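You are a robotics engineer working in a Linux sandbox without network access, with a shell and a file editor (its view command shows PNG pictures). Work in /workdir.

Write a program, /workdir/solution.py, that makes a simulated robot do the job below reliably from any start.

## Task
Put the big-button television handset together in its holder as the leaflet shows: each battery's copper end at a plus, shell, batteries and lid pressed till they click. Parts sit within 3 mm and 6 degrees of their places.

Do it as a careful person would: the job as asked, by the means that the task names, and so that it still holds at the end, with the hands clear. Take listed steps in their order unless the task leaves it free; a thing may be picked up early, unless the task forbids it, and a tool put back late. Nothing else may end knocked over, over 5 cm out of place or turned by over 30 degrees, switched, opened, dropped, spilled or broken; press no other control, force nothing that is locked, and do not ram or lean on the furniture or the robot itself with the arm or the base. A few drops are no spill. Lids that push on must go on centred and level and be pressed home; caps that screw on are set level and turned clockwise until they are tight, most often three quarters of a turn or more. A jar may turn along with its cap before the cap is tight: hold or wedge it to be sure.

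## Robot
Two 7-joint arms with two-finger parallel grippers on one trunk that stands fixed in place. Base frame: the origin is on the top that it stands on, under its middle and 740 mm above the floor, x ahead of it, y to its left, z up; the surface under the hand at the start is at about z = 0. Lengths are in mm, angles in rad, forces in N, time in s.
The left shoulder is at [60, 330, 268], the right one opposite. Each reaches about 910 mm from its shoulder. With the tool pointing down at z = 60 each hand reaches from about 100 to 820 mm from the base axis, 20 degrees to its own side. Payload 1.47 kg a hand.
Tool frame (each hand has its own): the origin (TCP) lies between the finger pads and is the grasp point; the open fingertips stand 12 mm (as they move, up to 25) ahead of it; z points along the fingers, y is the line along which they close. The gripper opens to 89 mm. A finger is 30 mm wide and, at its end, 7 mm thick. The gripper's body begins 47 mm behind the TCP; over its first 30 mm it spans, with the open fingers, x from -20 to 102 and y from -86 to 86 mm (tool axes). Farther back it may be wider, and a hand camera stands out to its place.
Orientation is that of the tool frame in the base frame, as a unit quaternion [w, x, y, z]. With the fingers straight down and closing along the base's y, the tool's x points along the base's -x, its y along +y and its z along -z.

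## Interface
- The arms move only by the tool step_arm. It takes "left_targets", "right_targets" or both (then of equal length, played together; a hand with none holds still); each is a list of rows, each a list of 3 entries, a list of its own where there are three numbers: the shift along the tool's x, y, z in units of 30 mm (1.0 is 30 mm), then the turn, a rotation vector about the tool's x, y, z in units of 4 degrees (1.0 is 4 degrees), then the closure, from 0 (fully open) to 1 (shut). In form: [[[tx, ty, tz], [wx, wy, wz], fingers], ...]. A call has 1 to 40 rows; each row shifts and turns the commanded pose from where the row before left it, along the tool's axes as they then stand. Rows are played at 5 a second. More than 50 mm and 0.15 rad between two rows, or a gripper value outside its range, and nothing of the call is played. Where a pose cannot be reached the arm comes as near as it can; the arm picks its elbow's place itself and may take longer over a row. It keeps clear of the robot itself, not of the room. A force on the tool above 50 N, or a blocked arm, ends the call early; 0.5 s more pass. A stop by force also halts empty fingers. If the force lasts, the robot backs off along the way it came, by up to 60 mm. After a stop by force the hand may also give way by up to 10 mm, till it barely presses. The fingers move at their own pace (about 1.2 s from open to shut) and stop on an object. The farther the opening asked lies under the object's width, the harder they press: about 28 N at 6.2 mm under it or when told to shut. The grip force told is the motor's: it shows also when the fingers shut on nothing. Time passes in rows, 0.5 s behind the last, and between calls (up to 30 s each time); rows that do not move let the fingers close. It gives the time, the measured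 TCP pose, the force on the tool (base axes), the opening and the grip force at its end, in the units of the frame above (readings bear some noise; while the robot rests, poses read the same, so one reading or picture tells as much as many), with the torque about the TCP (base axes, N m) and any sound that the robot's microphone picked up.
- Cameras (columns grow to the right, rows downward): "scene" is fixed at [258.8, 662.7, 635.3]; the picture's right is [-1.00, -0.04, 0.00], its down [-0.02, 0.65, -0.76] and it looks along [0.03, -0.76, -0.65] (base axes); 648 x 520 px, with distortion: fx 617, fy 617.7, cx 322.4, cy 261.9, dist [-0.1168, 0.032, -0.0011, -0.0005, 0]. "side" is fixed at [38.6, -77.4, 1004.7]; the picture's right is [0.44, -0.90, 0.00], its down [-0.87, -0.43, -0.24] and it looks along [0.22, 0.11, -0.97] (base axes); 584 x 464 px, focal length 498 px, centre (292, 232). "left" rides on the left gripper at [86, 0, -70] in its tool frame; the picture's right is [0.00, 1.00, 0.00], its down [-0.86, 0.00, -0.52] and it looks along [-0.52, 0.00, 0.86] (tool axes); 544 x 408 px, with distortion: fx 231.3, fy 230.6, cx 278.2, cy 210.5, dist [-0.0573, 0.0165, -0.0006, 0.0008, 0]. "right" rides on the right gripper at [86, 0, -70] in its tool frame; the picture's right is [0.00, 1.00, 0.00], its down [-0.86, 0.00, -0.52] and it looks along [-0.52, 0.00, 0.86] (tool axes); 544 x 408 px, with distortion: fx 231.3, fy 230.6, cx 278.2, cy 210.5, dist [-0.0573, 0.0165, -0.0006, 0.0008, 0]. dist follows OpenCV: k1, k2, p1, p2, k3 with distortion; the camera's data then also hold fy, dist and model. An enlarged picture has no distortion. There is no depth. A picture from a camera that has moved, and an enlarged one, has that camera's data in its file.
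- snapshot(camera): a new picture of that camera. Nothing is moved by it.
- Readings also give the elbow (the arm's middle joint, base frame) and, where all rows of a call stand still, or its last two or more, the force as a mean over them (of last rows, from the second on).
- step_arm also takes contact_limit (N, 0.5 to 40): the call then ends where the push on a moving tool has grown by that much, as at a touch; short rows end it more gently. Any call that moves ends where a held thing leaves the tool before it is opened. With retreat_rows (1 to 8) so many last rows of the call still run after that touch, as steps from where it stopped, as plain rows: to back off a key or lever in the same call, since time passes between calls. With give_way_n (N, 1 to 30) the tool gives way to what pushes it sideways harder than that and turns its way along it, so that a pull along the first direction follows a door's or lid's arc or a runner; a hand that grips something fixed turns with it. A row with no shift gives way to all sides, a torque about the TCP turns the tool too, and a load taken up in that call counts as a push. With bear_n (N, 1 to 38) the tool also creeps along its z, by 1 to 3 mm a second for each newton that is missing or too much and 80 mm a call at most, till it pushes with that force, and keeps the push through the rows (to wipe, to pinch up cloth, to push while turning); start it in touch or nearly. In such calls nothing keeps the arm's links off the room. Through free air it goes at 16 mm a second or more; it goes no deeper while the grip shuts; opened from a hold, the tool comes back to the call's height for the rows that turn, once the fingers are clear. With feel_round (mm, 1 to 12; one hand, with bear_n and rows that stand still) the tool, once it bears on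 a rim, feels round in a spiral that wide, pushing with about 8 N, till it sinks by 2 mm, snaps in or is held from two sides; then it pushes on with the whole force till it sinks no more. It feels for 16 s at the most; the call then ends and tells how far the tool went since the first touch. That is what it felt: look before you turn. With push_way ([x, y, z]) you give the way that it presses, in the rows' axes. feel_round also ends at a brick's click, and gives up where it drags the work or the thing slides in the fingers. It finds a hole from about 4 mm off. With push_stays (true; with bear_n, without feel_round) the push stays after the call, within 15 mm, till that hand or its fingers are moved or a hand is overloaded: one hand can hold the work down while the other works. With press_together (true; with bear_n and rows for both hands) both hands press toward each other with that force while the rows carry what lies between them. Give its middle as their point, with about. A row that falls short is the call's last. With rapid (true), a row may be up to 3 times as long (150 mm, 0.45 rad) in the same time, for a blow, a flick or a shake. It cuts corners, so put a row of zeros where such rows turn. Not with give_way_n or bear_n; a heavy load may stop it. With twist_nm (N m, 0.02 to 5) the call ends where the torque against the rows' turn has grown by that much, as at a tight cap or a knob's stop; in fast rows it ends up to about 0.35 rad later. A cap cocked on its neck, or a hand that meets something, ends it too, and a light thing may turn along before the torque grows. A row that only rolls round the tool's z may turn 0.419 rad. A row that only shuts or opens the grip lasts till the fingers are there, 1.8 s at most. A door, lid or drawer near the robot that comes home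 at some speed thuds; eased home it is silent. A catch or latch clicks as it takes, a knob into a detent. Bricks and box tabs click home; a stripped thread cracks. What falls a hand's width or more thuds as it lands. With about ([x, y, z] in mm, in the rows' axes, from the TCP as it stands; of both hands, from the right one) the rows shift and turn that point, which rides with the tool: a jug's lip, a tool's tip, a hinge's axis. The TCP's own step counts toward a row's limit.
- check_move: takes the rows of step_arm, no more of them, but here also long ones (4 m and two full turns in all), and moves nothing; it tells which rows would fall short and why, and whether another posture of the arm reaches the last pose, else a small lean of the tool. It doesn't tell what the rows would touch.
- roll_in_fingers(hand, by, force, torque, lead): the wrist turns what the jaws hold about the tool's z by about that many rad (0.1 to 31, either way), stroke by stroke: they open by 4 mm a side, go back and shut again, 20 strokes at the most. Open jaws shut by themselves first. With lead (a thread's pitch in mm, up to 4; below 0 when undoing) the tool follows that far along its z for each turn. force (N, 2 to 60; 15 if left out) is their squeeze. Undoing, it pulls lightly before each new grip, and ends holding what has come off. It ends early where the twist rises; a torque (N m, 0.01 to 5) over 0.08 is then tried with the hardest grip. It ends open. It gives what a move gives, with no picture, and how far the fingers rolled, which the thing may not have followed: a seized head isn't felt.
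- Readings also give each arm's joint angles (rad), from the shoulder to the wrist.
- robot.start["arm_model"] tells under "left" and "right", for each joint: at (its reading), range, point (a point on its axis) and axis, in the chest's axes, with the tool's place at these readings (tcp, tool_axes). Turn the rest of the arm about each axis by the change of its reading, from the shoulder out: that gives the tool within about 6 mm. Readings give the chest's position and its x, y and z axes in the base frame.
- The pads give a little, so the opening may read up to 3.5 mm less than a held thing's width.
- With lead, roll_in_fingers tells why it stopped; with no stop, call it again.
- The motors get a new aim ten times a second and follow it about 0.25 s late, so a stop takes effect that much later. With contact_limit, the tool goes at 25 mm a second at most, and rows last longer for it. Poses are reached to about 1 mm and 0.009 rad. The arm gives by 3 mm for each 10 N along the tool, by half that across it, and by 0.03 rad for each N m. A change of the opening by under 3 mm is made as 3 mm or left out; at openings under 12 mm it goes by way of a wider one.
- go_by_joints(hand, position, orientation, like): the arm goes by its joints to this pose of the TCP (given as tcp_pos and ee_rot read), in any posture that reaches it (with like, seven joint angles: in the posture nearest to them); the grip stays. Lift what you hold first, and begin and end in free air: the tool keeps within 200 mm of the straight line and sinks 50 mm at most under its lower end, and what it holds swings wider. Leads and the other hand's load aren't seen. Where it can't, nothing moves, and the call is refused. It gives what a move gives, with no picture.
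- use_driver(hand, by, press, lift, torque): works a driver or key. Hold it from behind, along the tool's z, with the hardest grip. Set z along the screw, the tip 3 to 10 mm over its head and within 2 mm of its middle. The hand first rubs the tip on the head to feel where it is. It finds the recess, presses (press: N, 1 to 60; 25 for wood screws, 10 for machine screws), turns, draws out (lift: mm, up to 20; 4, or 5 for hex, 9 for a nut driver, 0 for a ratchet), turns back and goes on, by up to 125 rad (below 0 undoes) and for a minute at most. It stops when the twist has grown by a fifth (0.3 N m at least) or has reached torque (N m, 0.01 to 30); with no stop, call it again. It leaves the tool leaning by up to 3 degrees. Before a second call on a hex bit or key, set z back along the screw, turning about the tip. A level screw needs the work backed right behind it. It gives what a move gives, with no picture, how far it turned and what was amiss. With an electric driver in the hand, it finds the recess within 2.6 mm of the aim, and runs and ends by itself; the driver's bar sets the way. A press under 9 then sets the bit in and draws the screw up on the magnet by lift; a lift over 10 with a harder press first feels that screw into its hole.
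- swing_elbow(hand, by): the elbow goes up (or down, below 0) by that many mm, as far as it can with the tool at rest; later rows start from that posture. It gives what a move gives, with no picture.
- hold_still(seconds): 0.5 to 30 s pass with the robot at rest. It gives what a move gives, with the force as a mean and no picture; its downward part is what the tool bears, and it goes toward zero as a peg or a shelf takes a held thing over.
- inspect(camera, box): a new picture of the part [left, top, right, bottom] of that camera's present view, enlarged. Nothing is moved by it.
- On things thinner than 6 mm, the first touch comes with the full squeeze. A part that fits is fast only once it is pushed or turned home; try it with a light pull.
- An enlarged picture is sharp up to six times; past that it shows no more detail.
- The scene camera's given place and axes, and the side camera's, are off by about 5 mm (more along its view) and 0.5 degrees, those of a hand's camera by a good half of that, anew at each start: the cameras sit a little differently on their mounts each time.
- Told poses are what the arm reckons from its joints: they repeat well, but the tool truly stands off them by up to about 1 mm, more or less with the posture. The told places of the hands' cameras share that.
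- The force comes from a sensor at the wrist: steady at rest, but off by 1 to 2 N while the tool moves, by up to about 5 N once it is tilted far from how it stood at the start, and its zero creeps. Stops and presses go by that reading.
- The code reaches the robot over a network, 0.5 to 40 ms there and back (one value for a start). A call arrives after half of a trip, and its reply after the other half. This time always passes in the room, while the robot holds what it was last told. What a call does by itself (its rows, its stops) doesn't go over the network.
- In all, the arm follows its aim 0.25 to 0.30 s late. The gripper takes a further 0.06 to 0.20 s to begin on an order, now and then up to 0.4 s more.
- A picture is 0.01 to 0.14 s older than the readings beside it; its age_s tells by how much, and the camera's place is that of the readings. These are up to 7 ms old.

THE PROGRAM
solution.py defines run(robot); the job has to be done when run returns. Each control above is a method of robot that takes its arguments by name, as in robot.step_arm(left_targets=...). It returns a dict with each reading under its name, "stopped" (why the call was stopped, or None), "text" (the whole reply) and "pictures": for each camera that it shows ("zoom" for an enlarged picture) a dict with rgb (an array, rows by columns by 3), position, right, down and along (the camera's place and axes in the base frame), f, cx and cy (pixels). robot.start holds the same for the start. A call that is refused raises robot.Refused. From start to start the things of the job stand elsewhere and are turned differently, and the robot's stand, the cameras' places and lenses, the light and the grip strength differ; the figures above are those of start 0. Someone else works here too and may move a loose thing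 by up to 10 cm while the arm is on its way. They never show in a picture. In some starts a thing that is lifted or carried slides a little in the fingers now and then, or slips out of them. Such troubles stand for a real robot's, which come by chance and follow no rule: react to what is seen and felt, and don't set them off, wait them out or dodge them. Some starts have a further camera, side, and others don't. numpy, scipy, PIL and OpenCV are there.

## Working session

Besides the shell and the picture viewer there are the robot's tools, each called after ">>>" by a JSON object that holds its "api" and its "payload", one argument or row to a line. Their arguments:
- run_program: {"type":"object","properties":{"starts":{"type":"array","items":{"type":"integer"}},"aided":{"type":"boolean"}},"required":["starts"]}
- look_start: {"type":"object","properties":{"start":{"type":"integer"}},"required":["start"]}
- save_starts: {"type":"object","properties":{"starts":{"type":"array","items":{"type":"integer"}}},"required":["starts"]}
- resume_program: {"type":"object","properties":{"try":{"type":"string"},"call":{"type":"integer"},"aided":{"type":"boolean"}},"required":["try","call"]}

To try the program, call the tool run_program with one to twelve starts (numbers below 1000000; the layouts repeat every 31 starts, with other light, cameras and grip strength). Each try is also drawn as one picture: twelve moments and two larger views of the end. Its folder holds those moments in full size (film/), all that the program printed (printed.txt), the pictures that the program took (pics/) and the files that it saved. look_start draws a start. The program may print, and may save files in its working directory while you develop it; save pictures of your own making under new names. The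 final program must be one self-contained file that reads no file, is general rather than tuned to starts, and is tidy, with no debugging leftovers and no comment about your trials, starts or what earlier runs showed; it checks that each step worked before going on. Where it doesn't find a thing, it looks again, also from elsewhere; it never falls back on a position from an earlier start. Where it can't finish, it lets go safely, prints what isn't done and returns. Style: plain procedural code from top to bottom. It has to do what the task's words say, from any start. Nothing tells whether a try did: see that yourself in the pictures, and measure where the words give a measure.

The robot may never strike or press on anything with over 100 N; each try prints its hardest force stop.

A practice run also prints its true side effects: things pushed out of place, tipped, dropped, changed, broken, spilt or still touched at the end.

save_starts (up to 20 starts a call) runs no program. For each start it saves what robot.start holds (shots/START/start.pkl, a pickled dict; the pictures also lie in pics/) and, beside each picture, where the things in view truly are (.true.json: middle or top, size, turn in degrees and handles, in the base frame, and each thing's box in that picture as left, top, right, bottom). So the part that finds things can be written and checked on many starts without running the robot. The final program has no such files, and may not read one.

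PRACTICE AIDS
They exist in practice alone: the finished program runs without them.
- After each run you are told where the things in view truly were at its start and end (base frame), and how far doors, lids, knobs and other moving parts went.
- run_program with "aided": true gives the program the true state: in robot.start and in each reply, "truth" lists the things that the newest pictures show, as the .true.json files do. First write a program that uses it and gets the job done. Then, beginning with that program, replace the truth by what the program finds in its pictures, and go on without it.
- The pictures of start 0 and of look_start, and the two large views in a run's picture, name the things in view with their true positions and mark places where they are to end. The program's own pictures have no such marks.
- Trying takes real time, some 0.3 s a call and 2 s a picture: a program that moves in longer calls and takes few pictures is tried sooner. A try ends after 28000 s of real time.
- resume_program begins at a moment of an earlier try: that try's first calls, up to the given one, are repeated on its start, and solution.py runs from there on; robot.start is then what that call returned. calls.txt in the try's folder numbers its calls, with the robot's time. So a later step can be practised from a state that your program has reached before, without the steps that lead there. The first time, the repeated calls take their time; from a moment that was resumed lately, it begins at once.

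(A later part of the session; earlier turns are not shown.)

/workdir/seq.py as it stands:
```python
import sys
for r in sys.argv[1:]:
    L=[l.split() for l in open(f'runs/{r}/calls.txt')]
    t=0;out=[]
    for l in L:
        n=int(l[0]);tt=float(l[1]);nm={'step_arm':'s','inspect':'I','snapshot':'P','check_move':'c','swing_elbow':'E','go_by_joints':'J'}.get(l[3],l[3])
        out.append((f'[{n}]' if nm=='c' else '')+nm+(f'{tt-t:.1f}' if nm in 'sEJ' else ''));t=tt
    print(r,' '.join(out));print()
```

View /workdir/v/y.jpg

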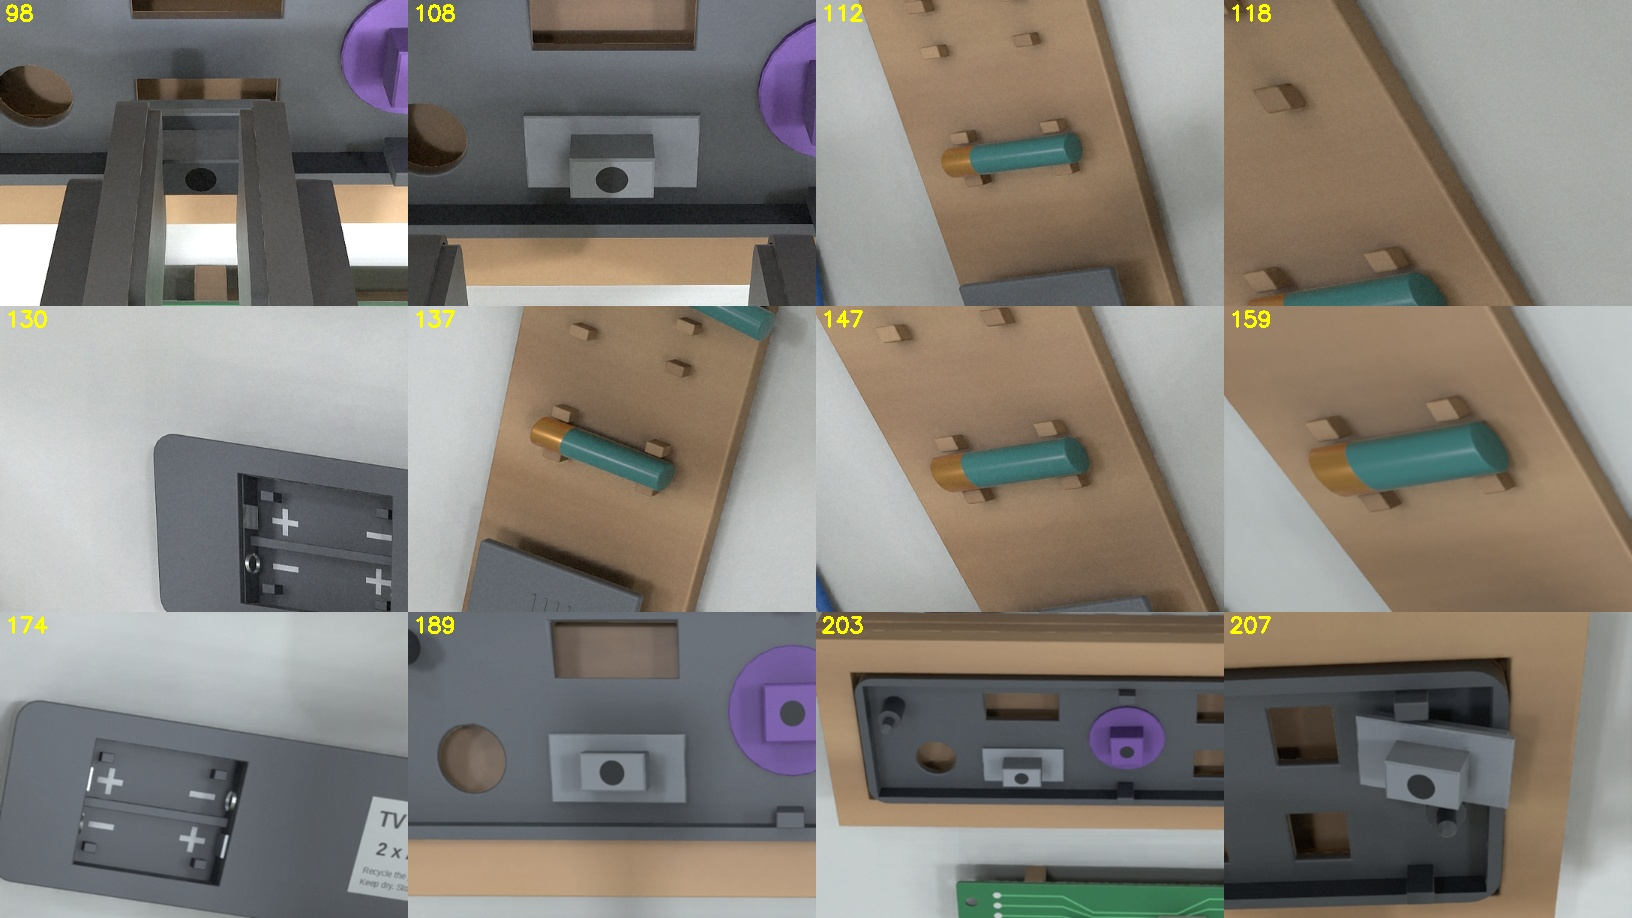

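View /workdir/v/x.jpg

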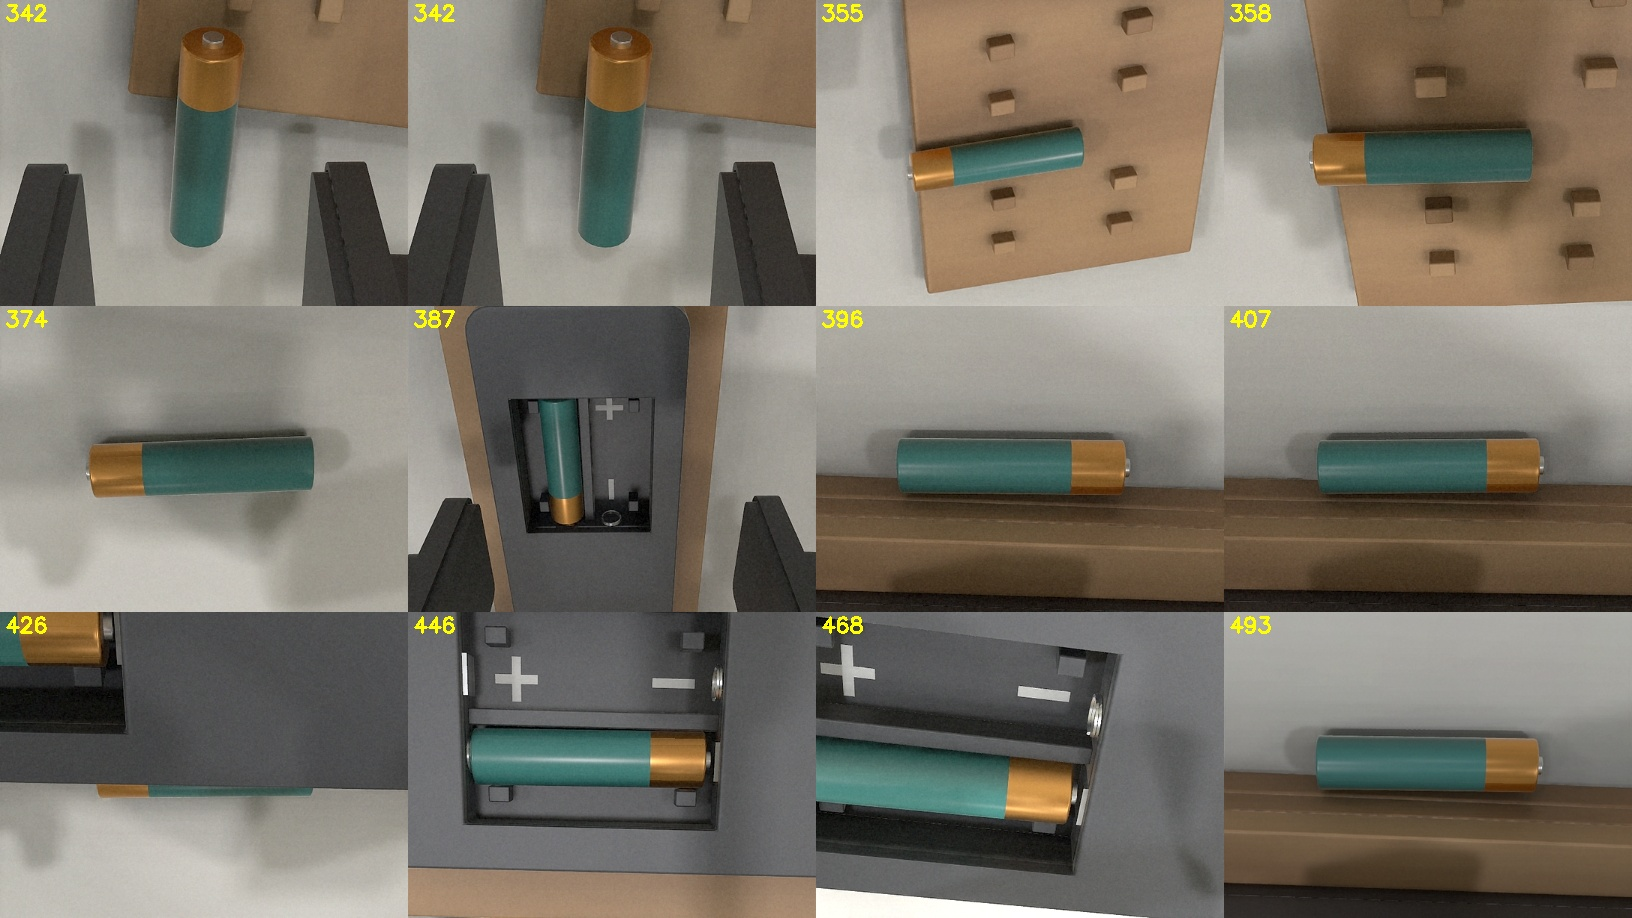

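>>> {"api": "run_program", "payload": {
  "starts": [255,256,257,258,259,260,261,262,263,264,265,266]
}}

```text
start 255: the program ran to its end; ended at 360 s after 303 calls; force stops 0; side effects: none; picture: runs/103_start255/film.png
truly, at the start (base frame, mm): round button middle [397.0, 164.0, 8.0], turned 164.0 degrees; rocker button middle [241.0, 182.0, 8.0], turned -87.0 degrees; rocker button middle [465.0, 161.0, 8.0], turned -121.0 degrees; big round button middle [301.0, 102.0, 8.0], turned -75.0 degrees; square button middle [346.0, 282.0, 8.0], turned 91.0 degrees; square button middle [286.0, 185.0, 8.0], turned -68.0 degrees; square button middle [230.0, 98.0, 8.0], turned -93.0 degrees; square button middle [277.0, 20.0, 8.0], turned -106.0 degrees; circuit board middle [438.0, -3.0, 17.0], turned -91.0 degrees; handset back shell middle [150.0, -63.0, 10.0], turned -62.0 degrees; copper-ended battery middle [273.0, -112.0, 5.0], turned 12.0 degrees; copper-ended battery middle [296.0, -315.0, 10.0], turned 81.0 degrees; battery lid middle [359.0, -279.0, 18.0], turned -103.0 degrees; router middle [574.0, -338.0, 80.0], turned -90.0 degrees; handset leaflet middle [609.0, -64.0, 133.0], turned -89.0 degrees; handset front shell middle [355.0, -40.0, 24.0], turned -90.0 degrees
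truly, at the end (base frame, mm): round button middle [367.0, -112.0, 19.0], turned -179.0 degrees; rocker button middle [368.0, -79.0, 19.0], turned -90.0 degrees; rocker button middle [343.0, -80.0, 19.0], turned -90.0 degrees; big round button middle [355.0, -41.0, 19.0], turned -89.0 degrees; square button middle [368.0, -10.0, 19.0], turned 90.0 degrees; square button middle [343.0, -9.0, 19.0], turned -90.0 degrees; square button middle [368.0, 19.0, 19.0], turned -90.0 degrees; square button middle [343.0, 19.0, 19.0], turned -89.0 degrees; circuit board middle [356.0, -39.0, 32.0], turned -90.0 degrees; handset back shell middle [356.0, -39.0, 33.0], turned -90.0 degrees; copper-ended battery middle [348.0, 10.0, 37.0], turned -90.0 degrees; copper-ended battery middle [363.0, 10.0, 37.0], turned 90.0 degrees; battery lid middle [355.0, 10.0, 43.0], turned -90.0 degrees; network plug middle [410.0, -523.0, 7.0], turned -90.0 degrees; video lead middle [294.0, -405.0, 3.0]
The handset is put together.

start 256: the program ran to its end; ended at 438 s after 331 calls; force stops 0; side effects: none; picture: runs/103_start256/film.png
truly, at the start (base frame, mm): round button middle [477.0, 231.0, 8.0], turned -91.0 degrees; rocker button middle [221.0, 202.0, 8.0], turned -123.0 degrees; rocker button middle [265.0, 279.0, 8.0], turned -64.0 degrees; big round button middle [242.0, 142.0, 8.0], turned -58.0 degrees; square button middle [426.0, 262.0, 8.0], turned -82.0 degrees; square button middle [284.0, 66.0, 8.0], turned -39.0 degrees; square button middle [397.0, 219.0, 8.0], turned -52.0 degrees; square button middle [318.0, 229.0, 8.0], turned 37.0 degrees; circuit board middle [445.0, 47.0, 17.0], turned -91.0 degrees; handset back shell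 middle [139.0, 91.0, 10.0], turned -93.0 degrees; copper-ended battery middle [257.0, -49.0, 5.0], turned 151.0 degrees; copper-ended battery middle [363.0, -165.0, 13.0], turned -83.0 degrees; battery lid middle [428.0, -157.0, 18.0], turned -83.0 degrees; handset leaflet middle [607.0, 95.0, 133.0], turned -91.0 degrees; ribbed rest middle [445.0, 47.0, 6.0], turned -91.0 degrees; handset front shell middle [355.0, 60.0, 24.0], turned -90.0 degrees
truly, at the end (base frame, mm): round button middle [367.0, -13.0, 19.0], turned -90.0 degrees; rocker button middle [343.0, 20.0, 19.0], turned -90.0 degrees; rocker button middle [368.0, 20.0, 19.0], turned -90.0 degrees; big round button middle [356.0, 57.0, 19.0], turned -90.0 degrees; square button middle [368.0, 89.0, 19.0], turned -92.0 degrees; square button middle [343.0, 89.0, 19.0], turned 0.0 degrees; square button middle [368.0, 117.0, 19.0], turned -90.0 degrees; square button middle [343.0, 118.0, 19.0], turned 0.0 degrees; circuit board middle [356.0, 59.0, 32.0], turned -90.0 degrees; handset back shell middle [356.0, 59.0, 33.0], turned -90.0 degrees; copper-ended battery middle [348.0, 108.0, 37.0], turned -90.0 degrees; copper-ended battery middle [362.0, 108.0, 37.0], turned 90.0 degrees; battery lid middle [355.0, 108.0, 43.0], turned -90.0 degrees
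The handset is put together.

start 257: the program ran to its end; ended at 432 s after 317 calls; force stops 0; side effects: none; picture: runs/103_start257/film.png
truly, at the start (base frame, mm): round button middle [406.0, 141.0, 8.0], turned -125.0 degrees; rocker button middle [227.0, 164.0, 8.0], turned 42.0 degrees; rocker button middle [277.0, 129.0, 8.0], turned -32.0 degrees; big round button middle [452.0, 65.0, 8.0], turned -114.0 degrees; square button middle [440.0, 210.0, 8.0], turned 95.0 degrees; square button middle [252.0, 74.0, 8.0], turned -79.0 degrees; square button middle [385.0, 101.0, 8.0], turned -82.0 degrees; square button middle [344.0, 114.0, 8.0], turned 160.0 degrees; circuit board middle [449.0, -94.0, 17.0], turned -84.0 degrees; handset back shell middle [176.0, -35.0, 10.0], turned -24.0 degrees; copper-ended battery middle [168.0, -246.0, 5.0], turned -105.0 degrees; copper-ended battery middle [294.0, -228.0, 13.0], turned -90.0 degrees; battery lid middle [360.0, -216.0, 18.0], turned -97.0 degrees; handset leaflet middle [616.0, -65.0, 133.0], turned -89.0 degrees; ribbed rest middle [449.0, -94.0, 6.0], turned -84.0 degrees; handset front shell middle [355.0, -40.0, 24.0], turned -90.0 degrees
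truly, at the end (base frame, mm): round button middle [367.0, -112.0, 19.0], turned 180.0 degrees; rocker button middle [368.0, -80.0, 19.0], turned -90.0 degrees; big round button middle [356.0, -41.0, 19.0], turned -89.0 degrees; square button middle [368.0, -9.0, 19.0], turned 90.0 degrees; square button middle [343.0, -9.0, 19.0], turned -91.0 degrees; square button middle [368.0, 19.0, 19.0], turned -90.0 degrees; square button middle [343.0, 18.0, 19.0], turned 180.0 degrees; circuit board middle [356.0, -39.0, 32.0], turned -90.0 degrees; handset back shell middle [356.0, -39.0, 33.0], turned -90.0 degrees; copper-ended battery middle [363.0, 10.0, 37.0], turned 90.0 degrees; copper-ended battery middle [348.0, 10.0, 37.0], turned -90.0 degrees; battery lid middle [355.0, 10.0, 43.0], turned -90.0 degrees; network plug middle [410.0, -523.0, 7.0], turned -90.0 degrees; video lead middle [294.0, -405.0, 3.0]; video plug middle [408.0, -457.0, 6.0], turned -90.0 degrees
The handset is put together.

start 258: the program ran to its end; ended at 540 s after 419 calls; force stops 0; side effects: none; picture: runs/103_start258/film.png
truly, at the start (base frame, mm): round button middle [346.0, 118.0, 8.0], turned -113.0 degrees; rocker button middle [222.0, 160.0, 8.0], turned -161.0 degrees; rocker button middle [434.0, 254.0, 8.0], turned 134.0 degrees; big round button middle [288.0, 128.0, 8.0], turned -87.0 degrees; square button middle [443.0, 201.0, 8.0], turned 90.0 degrees; square button middle [287.0, 86.0, 8.0], turned 41.0 degrees; square button middle [343.0, 260.0, 8.0], turned -17.0 degrees; square button middle [370.0, 162.0, 8.0], turned 175.0 degrees; circuit board middle [449.0, -56.0, 17.0], turned -95.0 degrees; handset back shell middle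 [216.0, -51.0, 10.0], turned -63.0 degrees; copper-ended battery middle [263.0, -238.0, 13.0], turned -96.0 degrees; copper-ended battery middle [312.0, -180.0, 5.0], turned -166.0 degrees; battery lid middle [372.0, -249.0, 18.0], turned -96.0 degrees; handset front shell middle [355.0, -40.0, 24.0], turned -90.0 degrees; battery rest middle [322.0, -244.0, 9.0], turned -96.0 degrees; handset leaflet middle [609.0, -55.0, 133.0], turned -90.0 degrees
truly, at the end (base frame, mm): round button middle [366.0, -113.0, 19.0], turned -90.0 degrees; rocker button middle [367.0, -80.0, 19.0], turned -90.0 degrees; rocker button middle [342.0, -80.0, 19.0], turned 90.0 degrees; big round button middle [355.0, -42.0, 19.0], turned -93.0 degrees; square button middle [367.0, -11.0, 19.0], turned 90.0 degrees; square button middle [342.0, -10.0, 19.0], turned 0.0 degrees; square button middle [367.0, 18.0, 19.0], turned -89.0 degrees; square button middle [342.0, 18.0, 19.0], turned -180.0 degrees; circuit board middle [354.0, -41.0, 32.0], turned -90.0 degrees; handset back shell middle [355.0, -40.0, 33.0], turned -90.0 degrees; copper-ended battery middle [347.0, 9.0, 37.0], turned -90.0 degrees; copper-ended battery middle [362.0, 9.0, 37.0], turned 90.0 degrees; battery lid middle [355.0, 9.0, 43.0], turned -90.0 degrees; network plug middle [410.0, -523.0, 7.0], turned -90.0 degrees; video lead middle [294.0, -405.0, 3.0]
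The handset is put together.

start 259: the program ran to its end; ended at 444 s after 328 calls; force stops 0; side effects: none; picture: runs/103_start259/film.png
truly, at the start (base frame, mm): round button middle [368.0, 218.0, 8.0], turned 91.0 degrees; rocker button middle [240.0, 249.0, 8.0], turned 108.0 degrees; rocker button middle [434.0, 286.0, 8.0], turned 23.0 degrees; big round button middle [267.0, 187.0, 8.0], turned -65.0 degrees; square button middle [439.0, 219.0, 8.0], turned 68.0 degrees; square button middle [333.0, 205.0, 8.0], turned -25.0 degrees; square button middle [207.0, 178.0, 8.0], turned 85.0 degrees; square button middle [351.0, 146.0, 8.0], turned 57.0 degrees; circuit board middle [409.0, 38.0, 17.0], turned -95.0 degrees; handset back shell middle [160.0, 40.0, 10.0], turned -68.0 degrees; copper-ended battery middle [174.0, -127.0, 5.0], turned 167.0 degrees; copper-ended battery middle [290.0, -175.0, 13.0], turned -90.0 degrees; battery lid middle [355.0, -175.0, 18.0], turned -90.0 degrees; handset leaflet middle [572.0, -4.0, 133.0], turned -90.0 degrees; handset front shell middle [305.0, 10.0, 24.0], turned -90.0 degrees; battery rest middle [305.0, -175.0, 9.0], turned -90.0 degrees
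truly, at the end (base frame, mm): round button middle [317.0, -64.0, 19.0], turned 92.0 degrees; rocker button middle [318.0, -30.0, 19.0], turned 90.0 degrees; rocker button middle [293.0, -31.0, 19.0], turned 90.0 degrees; big round button middle [305.0, 7.0, 19.0], turned -89.0 degrees; square button middle [318.0, 39.0, 19.0], turned 90.0 degrees; square button middle [293.0, 39.0, 19.0], turned -90.0 degrees; square button middle [318.0, 67.0, 19.0], turned 90.0 degrees; square button middle [293.0, 67.0, 19.0], turned 0.0 degrees; circuit board middle [306.0, 9.0, 32.0], turned -90.0 degrees; handset back shell middle [305.0, 9.0, 33.0], turned -90.0 degrees; copper-ended battery middle [298.0, 58.0, 37.0], turned -90.0 degrees; copper-ended battery middle [313.0, 58.0, 37.0], turned 90.0 degrees; battery lid middle [305.0, 58.0, 43.0], turned -90.0 degrees; network plug middle [360.0, -473.0, 7.0], turned -90.0 degrees; receiver middle [524.0, -645.0, 45.0], turned -90.0 degrees
The handset is put together.

start 260: the program ran to its end; ended at 510 s after 346 calls; force stops 0; side effects: none; picture: runs/103_start260/film.png
truly, at the start (base frame, mm): round button middle [300.0, 324.0, 8.0], turned 81.0 degrees; rocker button middle [412.0, 204.0, 8.0], turned -167.0 degrees; rocker button middle [195.0, 433.0, 8.0], turned -100.0 degrees; big round button middle [384.0, 302.0, 8.0], turned 17.0 degrees; square button middle [211.0, 367.0, 8.0], turned -85.0 degrees; square button middle [501.0, 387.0, 8.0], turned -108.0 degrees; square button middle [258.0, 269.0, 8.0], turned -165.0 degrees; square button middle [420.0, 359.0, 8.0], turned 19.0 degrees; circuit board middle [316.0, 540.0, 17.0], turned 48.0 degrees; handset back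 shell middle [620.0, 450.0, 10.0], turned -177.0 degrees; copper-ended battery middle [624.0, 673.0, 5.0], turned -165.0 degrees; copper-ended battery middle [513.0, 657.0, 13.0], turned 63.0 degrees; battery lid middle [456.0, 687.0, 18.0], turned 63.0 degrees; handset leaflet middle [211.0, 670.0, 133.0], turned 45.0 degrees; ribbed rest middle [316.0, 540.0, 6.0], turned 48.0 degrees; handset front shell middle [414.0, 491.0, 24.0], turned 45.0 degrees
truly, at the end (base frame, mm): round button middle [458.0, 552.0, 19.0], turned 137.0 degrees; rocker button middle [433.0, 529.0, 19.0], turned -135.0 degrees; rocker button middle [451.0, 511.0, 19.0], turned -135.0 degrees; big round button middle [415.0, 493.0, 19.0], turned 45.0 degrees; square button middle [384.0, 479.0, 19.0], turned -45.0 degrees; square button middle [402.0, 461.0, 19.0], turned -135.0 degrees; square button middle [364.0, 460.0, 19.0], turned -135.0 degrees; square button middle [382.0, 441.0, 19.0], turned 45.0 degrees; circuit board middle [414.0, 491.0, 32.0], turned 45.0 degrees; handset back shell middle [414.0, 492.0, 33.0], turned 45.0 degrees; copper-ended battery middle [384.0, 452.0, 37.0], turned 45.0 degrees; copper-ended battery middle [374.0, 462.0, 37.0], turned -135.0 degrees; battery lid middle [379.0, 457.0, 43.0], turned 45.0 degrees
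The handset is put together.

start 261: the program ran to its end; ended at 400 s after 316 calls; force stops 0; side effects: none; picture: runs/103_start261/film.png
truly, at the start (base frame, mm): round button middle [358.0, -30.0, 8.0], turned 176.0 degrees; rocker button middle [240.0, 79.0, 8.0], turned 117.0 degrees; rocker button middle [385.0, 157.0, 8.0], turned -17.0 degrees; big round button middle [187.0, 9.0, 8.0], turned 60.0 degrees; square button middle [390.0, 80.0, 8.0], turned -127.0 degrees; square button middle [186.0, 91.0, 8.0], turned -156.0 degrees; square button middle [382.0, 43.0, 8.0], turned -69.0 degrees; square button middle [280.0, 102.0, 8.0], turned -113.0 degrees; circuit board middle [410.0, -90.0, 17.0], turned -90.0 degrees; handset back shell middle [97.0, -148.0, 10.0], turned -27.0 degrees; copper-ended battery middle [247.0, -346.0, 13.0], turned -14.0 degrees; copper-ended battery middle [235.0, -228.0, 5.0], turned 39.0 degrees; battery lid middle [352.0, -297.0, 18.0], turned -82.0 degrees; handset leaflet middle [552.0, -42.0, 133.0], turned -89.0 degrees; router middle [524.0, -388.0, 80.0], turned -90.0 degrees; disc player middle [524.0, -512.0, 43.0], turned -90.0 degrees
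truly, at the end (base frame, mm): round button middle [317.0, -163.0, 19.0], turned -179.0 degrees; rocker button middle [318.0, -130.0, 19.0], turned 90.0 degrees; rocker button middle [293.0, -130.0, 19.0], turned -91.0 degrees; big round button middle [305.0, -92.0, 19.0], turned -1.0 degrees; square button middle [318.0, -60.0, 19.0], turned -90.0 degrees; square button middle [293.0, -60.0, 19.0], turned -180.0 degrees; square button middle [318.0, -32.0, 19.0], turned -90.0 degrees; square button middle [293.0, -32.0, 19.0], turned -90.0 degrees; circuit board middle [306.0, -90.0, 32.0], turned -90.0 degrees; handset back shell middle [306.0, -90.0, 33.0], turned -90.0 degrees; copper-ended battery middle [313.0, -41.0, 37.0], turned 90.0 degrees; copper-ended battery middle [298.0, -41.0, 37.0], turned -90.0 degrees; battery lid middle [306.0, -41.0, 44.0], turned -90.0 degrees; network plug middle [360.0, -573.0, 7.0], turned -90.0 degrees; video lead middle [244.0, -455.0, 3.0]; video plug middle [358.0, -507.0, 6.0], turned -90.0 degrees
The handset is put together.

start 262: the program ran to its end; ended at 623 s after 416 calls; force stops 0; side effects: none; picture: runs/103_start262/film.png
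truly, at the start (base frame, mm): round button middle [339.0, 78.0, 8.0], turned -100.0 degrees; rocker button middle [73.0, -13.0, 8.0], turned 102.0 degrees; rocker button middle [378.0, 99.0, 8.0], turned 108.0 degrees; big round button middle [282.0, 107.0, 8.0], turned -55.0 degrees; square button middle [519.0, 143.0, 8.0], turned 141.0 degrees; square button middle [228.0, -56.0, 8.0], turned 175.0 degrees; square button middle [172.0, 63.0, 8.0], turned -81.0 degrees; square button middle [402.0, 40.0, 8.0], turned -172.0 degrees; circuit board middle [419.0, -149.0, 17.0], turned -90.0 degrees; handset back shell middle [69.0, -108.0, 10.0], turned 4.0 degrees; copper-ended battery middle [201.0, -258.0, 13.0], turned 61.0 degrees; copper-ended battery middle [176.0, -343.0, 5.0], turned -27.0 degrees; battery lid middle [332.0, -259.0, 18.0], turned -83.0 degrees; handset leaflet middle [570.0, -110.0, 133.0], turned -94.0 degrees; router middle [524.0, -388.0, 80.0], turned -90.0 degrees; battery rest middle [282.0, -265.0, 9.0], turned -83.0 degrees
truly, at the end (base frame, mm): round button middle [315.0, -162.0, 19.0], turned -91.0 degrees; rocker button middle [317.0, -129.0, 19.0], turned 90.0 degrees; rocker button middle [292.0, -129.0, 19.0], turned 90.0 degrees; big round button middle [304.0, -91.0, 19.0], turned -88.0 degrees; square button middle [317.0, -59.0, 19.0], turned 89.0 degrees; square button middle [292.0, -59.0, 19.0], turned 90.0 degrees; square button middle [317.0, -31.0, 19.0], turned -90.0 degrees; square button middle [292.0, -31.0, 19.0], turned 180.0 degrees; circuit board middle [304.0, -89.0, 32.0], turned -90.0 degrees; handset back shell middle [305.0, -89.0, 33.0], turned -90.0 degrees; copper-ended battery middle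 [297.0, -40.0, 37.0], turned -90.0 degrees; copper-ended battery middle [312.0, -40.0, 37.0], turned 89.0 degrees; battery lid middle [305.0, -40.0, 44.0], turned -90.0 degrees; network plug middle [360.0, -573.0, 7.0], turned -90.0 degrees; video lead middle [244.0, -455.0, 3.0]; video plug middle [358.0, -507.0, 6.0], turned -90.0 degrees
The handset is put together.

start 263: the program ran to its end; ended at 476 s after 354 calls; force stops 0; side effects: none; picture: runs/103_start263/film.png
truly, at the start (base frame, mm): round button middle [453.0, 211.0, 8.0], turned -82.0 degrees; rocker button middle [281.0, 255.0, 8.0], turned 1.0 degrees; rocker button middle [408.0, 272.0, 8.0], turned 21.0 degrees; big round button middle [353.0, 216.0, 8.0], turned -88.0 degrees; square button middle [473.0, 305.0, 8.0], turned -155.0 degrees; square button middle [218.0, 141.0, 8.0], turned 144.0 degrees; square button middle [252.0, 183.0, 8.0], turned 11.0 degrees; square button middle [394.0, 216.0, 8.0], turned -154.0 degrees; circuit board middle [460.0, 60.0, 17.0], turned -90.0 degrees; handset back shell middle [171.0, -66.0, 10.0], turned -82.0 degrees; copper-ended battery middle [255.0, -56.0, 5.0], turned -119.0 degrees; copper-ended battery middle [362.0, -188.0, 5.0], turned -88.0 degrees; battery lid middle [426.0, -114.0, 18.0], turned -89.0 degrees; battery rest middle [376.0, -115.0, 9.0], turned -89.0 degrees; router middle [574.0, -238.0, 80.0], turned -90.0 degrees; handset front shell middle [355.0, 60.0, 24.0], turned -90.0 degrees
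truly, at the end (base frame, mm): round button middle [367.0, -13.0, 19.0], turned -90.0 degrees; rocker button middle [368.0, 20.0, 19.0], turned -90.0 degrees; rocker button middle [343.0, 19.0, 19.0], turned -90.0 degrees; big round button middle [356.0, 58.0, 19.0], turned -89.0 degrees; square button middle [368.0, 90.0, 19.0], turned 179.0 degrees; square button middle [343.0, 90.0, 19.0], turned -180.0 degrees; square button middle [368.0, 118.0, 19.0], turned 0.0 degrees; square button middle [343.0, 118.0, 19.0], turned -180.0 degrees; circuit board middle [356.0, 60.0, 32.0], turned -90.0 degrees; handset back shell middle [356.0, 60.0, 33.0], turned -90.0 degrees; copper-ended battery middle [349.0, 109.0, 37.0], turned -90.0 degrees; copper-ended battery middle [363.0, 109.0, 37.0], turned 90.0 degrees; battery lid middle [356.0, 109.0, 43.0], turned -90.0 degrees
The handset is put together.

start 264: the program ran to its end; ended at 440 s after 334 calls; force stops 0; side effects: none; picture: runs/103_start264/film.png
truly, at the start (base frame, mm): round button middle [458.0, 206.0, 8.0], turned -96.0 degrees; rocker button middle [212.0, 255.0, 8.0], turned 118.0 degrees; rocker button middle [449.0, 375.0, 8.0], turned -12.0 degrees; big round button middle [343.0, 259.0, 8.0], turned -73.0 degrees; square button middle [453.0, 285.0, 8.0], turned -159.0 degrees; square button middle [287.0, 237.0, 8.0], turned 150.0 degrees; square button middle [294.0, 275.0, 8.0], turned -137.0 degrees; square button middle [348.0, 203.0, 8.0], turned -72.0 degrees; circuit board middle [460.0, 57.0, 17.0], turned -91.0 degrees; handset back shell middle [214.0, 70.0, 10.0], turned 99.0 degrees; copper-ended battery middle [288.0, -35.0, 5.0], turned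 -99.0 degrees; copper-ended battery middle [331.0, -123.0, 13.0], turned -88.0 degrees; battery lid middle [395.0, -120.0, 18.0], turned -88.0 degrees; handset leaflet middle [607.0, 114.0, 133.0], turned -92.0 degrees; ribbed rest middle [460.0, 57.0, 6.0], turned -91.0 degrees; handset front shell middle [355.0, 60.0, 24.0], turned -90.0 degrees
truly, at the end (base frame, mm): round button middle [367.0, -14.0, 19.0], turned -90.0 degrees; rocker button middle [368.0, 19.0, 19.0], turned 90.0 degrees; rocker button middle [343.0, 19.0, 19.0], turned -90.0 degrees; big round button middle [356.0, 58.0, 19.0], turned -90.0 degrees; square button middle [368.0, 90.0, 19.0], turned -180.0 degrees; square button middle [343.0, 89.0, 19.0], turned 90.0 degrees; square button middle [368.0, 117.0, 19.0], turned -180.0 degrees; square button middle [343.0, 117.0, 19.0], turned -88.0 degrees; circuit board middle [356.0, 60.0, 32.0], turned -90.0 degrees; handset back shell middle [356.0, 59.0, 33.0], turned -90.0 degrees; copper-ended battery middle [363.0, 108.0, 37.0], turned 90.0 degrees; copper-ended battery middle [348.0, 108.0, 37.0], turned -90.0 degrees; battery lid middle [356.0, 108.0, 43.0], turned -90.0 degrees
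The handset is put together.

start 265: the program ran to its end; ended at 1130 s after 648 calls; force stops 0; side effects: none; picture: runs/103_start265/film.png
truly, at the start (base frame, mm): round button middle [526.0, -213.0, 8.0], turned 22.0 degrees; rocker button middle [353.0, -247.0, 8.0], turned -101.0 degrees; rocker button middle [435.0, -68.0, 8.0], turned -83.0 degrees; big round button middle [431.0, -232.0, 8.0], turned -40.0 degrees; square button middle [432.0, -144.0, 8.0], turned -3.0 degrees; square button middle [426.0, -302.0, 8.0], turned -175.0 degrees; square button middle [324.0, -182.0, 8.0], turned -128.0 degrees; square button middle [548.0, -181.0, 8.0], turned -31.0 degrees; circuit board middle [638.0, -288.0, 17.0], turned -48.0 degrees; handset back shell middle [438.0, -461.0, 10.0], turned 162.0 degrees; copper-ended battery middle [590.0, -513.0, 5.0], turned -134.0 degrees; copper-ended battery middle [695.0, -521.0, 13.0], turned -32.0 degrees; battery lid middle [729.0, -466.0, 18.0], turned -32.0 degrees; handset front shell middle [562.0, -343.0, 24.0], turned -45.0 degrees; handset leaflet middle [712.0, -135.0, 133.0], turned -47.0 degrees; battery rest middle [702.0, -508.0, 9.0], turned -32.0 degrees
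truly, at the end (base frame, mm): 
Stopped: the battery lid would not go in. Not fitted: battery lid

start 266: the program ran to its end; ended at 535 s after 381 calls; force stops 0; side effects: none; picture: runs/103_start266/film.png
truly, at the start (base frame, mm): round button middle [458.0, 24.0, 8.0], turned 145.0 degrees; rocker button middle [290.0, 85.0, 8.0], turned -89.0 degrees; rocker button middle [378.0, 91.0, 8.0], turned -83.0 degrees; big round button middle [287.0, 13.0, 8.0], turned -101.0 degrees; square button middle [435.0, 76.0, 8.0], turned 51.0 degrees; square button middle [155.0, -41.0, 8.0], turned 2.0 degrees; square button middle [324.0, 100.0, 8.0], turned 63.0 degrees; square button middle [391.0, 9.0, 8.0], turned -107.0 degrees; circuit board middle [452.0, -142.0, 17.0], turned -97.0 degrees; handset back shell middle [157.0, -139.0, 10.0], turned 14.0 degrees; copper-ended battery middle [235.0, -300.0, 13.0], turned 103.0 degrees; copper-ended battery middle [273.0, -418.0, 5.0], turned 104.0 degrees; battery lid middle [330.0, -321.0, 18.0], turned -90.0 degrees; router middle [574.0, -438.0, 80.0], turned -90.0 degrees; video plug middle [407.0, -453.0, 6.0], turned -90.0 degrees; disc player middle [574.0, -562.0, 43.0], turned -90.0 degrees
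truly, at the end (base frame, mm): round button middle [366.0, -212.0, 19.0], turned 91.0 degrees; rocker button middle [343.0, -180.0, 19.0], turned 90.0 degrees; rocker button middle [368.0, -179.0, 19.0], turned -90.0 degrees; big round button middle [355.0, -142.0, 19.0], turned -90.0 degrees; square button middle [368.0, -109.0, 19.0], turned 0.0 degrees; square button middle [342.0, -110.0, 19.0], turned -2.0 degrees; square button middle [368.0, -82.0, 19.0], turned 0.0 degrees; square button middle [343.0, -82.0, 19.0], turned -90.0 degrees; circuit board middle [355.0, -139.0, 32.0], turned -90.0 degrees; handset back shell middle [355.0, -139.0, 33.0], turned -90.0 degrees; copper-ended battery middle [362.0, -90.0, 37.0], turned 90.0 degrees; copper-ended battery middle [348.0, -90.0, 37.0], turned -90.0 degrees; battery lid middle [355.0, -90.0, 43.0], turned -90.0 degrees; video lead middle [293.0, -505.0, 3.0]; network plug middle [410.0, -623.0, 7.0], turned -90.0 degrees; video plug middle [407.0, -557.0, 6.0], turned -90.0 degrees
The handset is put together.
```

```bash
cd /workdir; ls runs/103_start265; cat runs/103_start265/printed.txt | head -30; python seq.py 103_start265 | tail -150
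```

```text
calls.txt
film
film.png
pics
printed.txt
solution.py
Stopped: the battery lid would not go in. Not fitted: battery lid
103_start265 I s1.9 E1.0 s8.6 s0.8 P I I I s2.8 I I s4.1 I I s2.7 I I [19]c s1.5 P I I I I I I I I I [31]c s2.0 I s3.5 s1.3 s3.0 I I s1.7 s1.0 s1.3 s1.0 I [44]c s2.0 I s3.5 s1.4 s3.7 I I s1.7 s1.0 s0.9 s1.4 s0.9 I [58]c s3.8 P I I I [64]c s1.7 P I I I [70]c s2.8 I s3.2 s1.4 E0.8 s4.4 I I s1.7 s1.2 s1.3 E0.9 s1.8 I [85]c s1.7 I s3.4 s1.4 E0.9 s3.1 I I s1.7 s0.9 s1.2 s1.3 E1.1 s1.0 I [101]c s2.3 I s3.5 s1.4 s3.2 I I s1.7 s1.0 s1.1 s1.4 s0.9 I [115]c s2.0 I s3.5 s1.3 s2.4 I I s1.8 s1.1 s1.4 s0.9 I [128]c s2.2 I s3.3 s1.4 s3.3 I I s1.8 s1.5 s1.0 s0.9 s1.2 s1.3 s1.0 I [144]c s1.6 I s3.4 s1.4 s2.5 I I s1.7 s1.5 s1.4 s0.9 I [157]c s3.8 I I I I I I I I [167]c s1.2 I I s1.8 I I s3.4 s1.4 s2.1 I I s0.7 s1.6 s16.7 I I s2.3 s1.3 s1.0 I I [189]c s3.2 I I s5.3 I I s3.3 s1.7 s5.6 I I s2.8 s0.9 s1.4 s0.9 I I s2.1 s1.1 s3.4 s2.2 s2.1 s1.4 [213]c s4.0 I I [217]c s3.6 I s3.4 I s3.6 s1.4 s3.9 I s1.5 s0.9 s1.4 s1.0 I s1.4 s0.9 s3.6 s2.2 s1.3 [236]c s3.1 I s5.3 I s3.7 s1.7 s5.7 I s1.5 s1.1 s1.4 s0.9 I s1.9 s3.1 s3.6 s2.1 s1.4 [255]c s1.0 I s2.3 I s3.4 s1.9 s2.3 s1.6 s0.7 s1.6 s1.3 s1.4 I [269]c s3.1 P I I [274]c s1.5 I [277]c s1.2 s4.4 s2.1 s2.2 s1.3 [283]c s1.6 P I [287]c s1.3 I [290]c s5.3 s4.2 s2.2 s1.7 s1.4 [296]c E1.0 s5.8 P I I [302]c s1.5 I [305]c s1.3 s4.2 s1.9 s1.5 s2.3 s0.8 s1.8 s1.3 [314]c s2.4 P I I I I I I I I I [326]c s1.7 I [329]c s3.5 s4.4 s1.9 s1.4 s2.9 s0.8 s2.4 s1.0 s1.3 [339]c s2.0 I s2.0 I s3.5 s1.9 s3.0 I s1.0 s1.6 s16.7 s1.5 s2.8 s0.8 s2.2 s0.9 s1.4 s1.6 s2.1 s3.3 s3.2 s3.1 s3.2 s3.1 s1.4 [365]c s1.2 I s2.0 I s3.3 s1.9 s3.0 I s1.1 s1.5 s16.8 s1.6 s2.8 s0.7 s2.3 s1.0 s1.3 s1.6 s2.2 s3.2 s3.1 s3.2 s3.2 s3.1 s1.4 [391]c s1.2 I s2.1 I s3.2 s1.9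 s3.0 I s1.1 s1.5 s16.8 s1.5 s2.8 s0.8 s2.3 s1.0 s1.3 s1.6 s2.2 s3.1 s3.2 s3.2 s3.1 s3.2 s1.3 [417]c s1.2 I s2.1 I s3.5 s1.9 s3.0 I s1.1 s1.5 s16.6 s1.4 s2.8 s0.7 s2.5 s1.5 s1.3 s1.6 s2.1 s3.6 s3.2 s1.3 [440]c s1.1 I s2.0 I s3.5 s1.9 s3.0 I s1.8 s1.5 s7.6 s1.4 s2.8 s0.7 s2.2 s1.2 s1.3 s1.6 s2.2 s3.6 s3.2 s1.3 [463]c s1.2 I s2.0 I s3.5 s1.7 s2.9 I s1.6 s1.6 s16.7 s1.4 s2.7 s0.8 s2.0 s1.2 s1.4 s1.5 s2.2 s3.4 s3.2 s1.3 [486]c s1.2 I s2.0 I s3.5 s1.7 s3.0 I s1.8 s1.5 s16.8 s1.3 s2.8 s0.7 s2.4 s1.1 s1.4 s1.5 s2.2 s3.6 s3.1 s1.4 [509]c s1.2 I s2.0 I s3.3 s1.9 s2.9 I s1.7 s1.6 s16.7 s1.4 s2.7 s0.8 s1.1 s1.4 s1.9 I [528]c s3.5 P I [532]c s1.7 I [535]c s1.7 s4.4 s1.9 s1.4 s2.0 s0.7 s2.8 s1.2 s1.3 [545]c s4.8 I s2.0 I s3.3 s1.9 s3.0 I s1.6 s1.6 s8.9 s1.4 s0.8 s1.6 s1.3 s1.0 I [563]c s3.6 P I [567]c s1.2 I [570]c s4.0 s4.4 s1.9 s1.3 s2.4 s0.7 s2.6 s1.2 s1.3 s1.6 s2.1 s3.7 s3.2 s1.3 [585]c s1.1 I s1.7 I [590]c s3.8 P I [594]c s1.6 I [597]c s1.4 s4.3 s1.9 s1.5 s1.9 s0.8 s2.6 s1.0 s1.3 [607]c s3.8 I s1.8 I s3.3 s1.9 s2.7 I s1.4 s1.5 s16.8 s1.5 s0.7 s1.8 s1.4 s0.9 I [625]c s3.6 P I [629]c s1.3 I [632]c s3.3 s4.2 s1.7 s1.3 s2.4 s0.8 s2.6 s1.5 s1.4 s1.5 s2.2 s3.7 s3.2 s1.3 E0.9 s6.6
```

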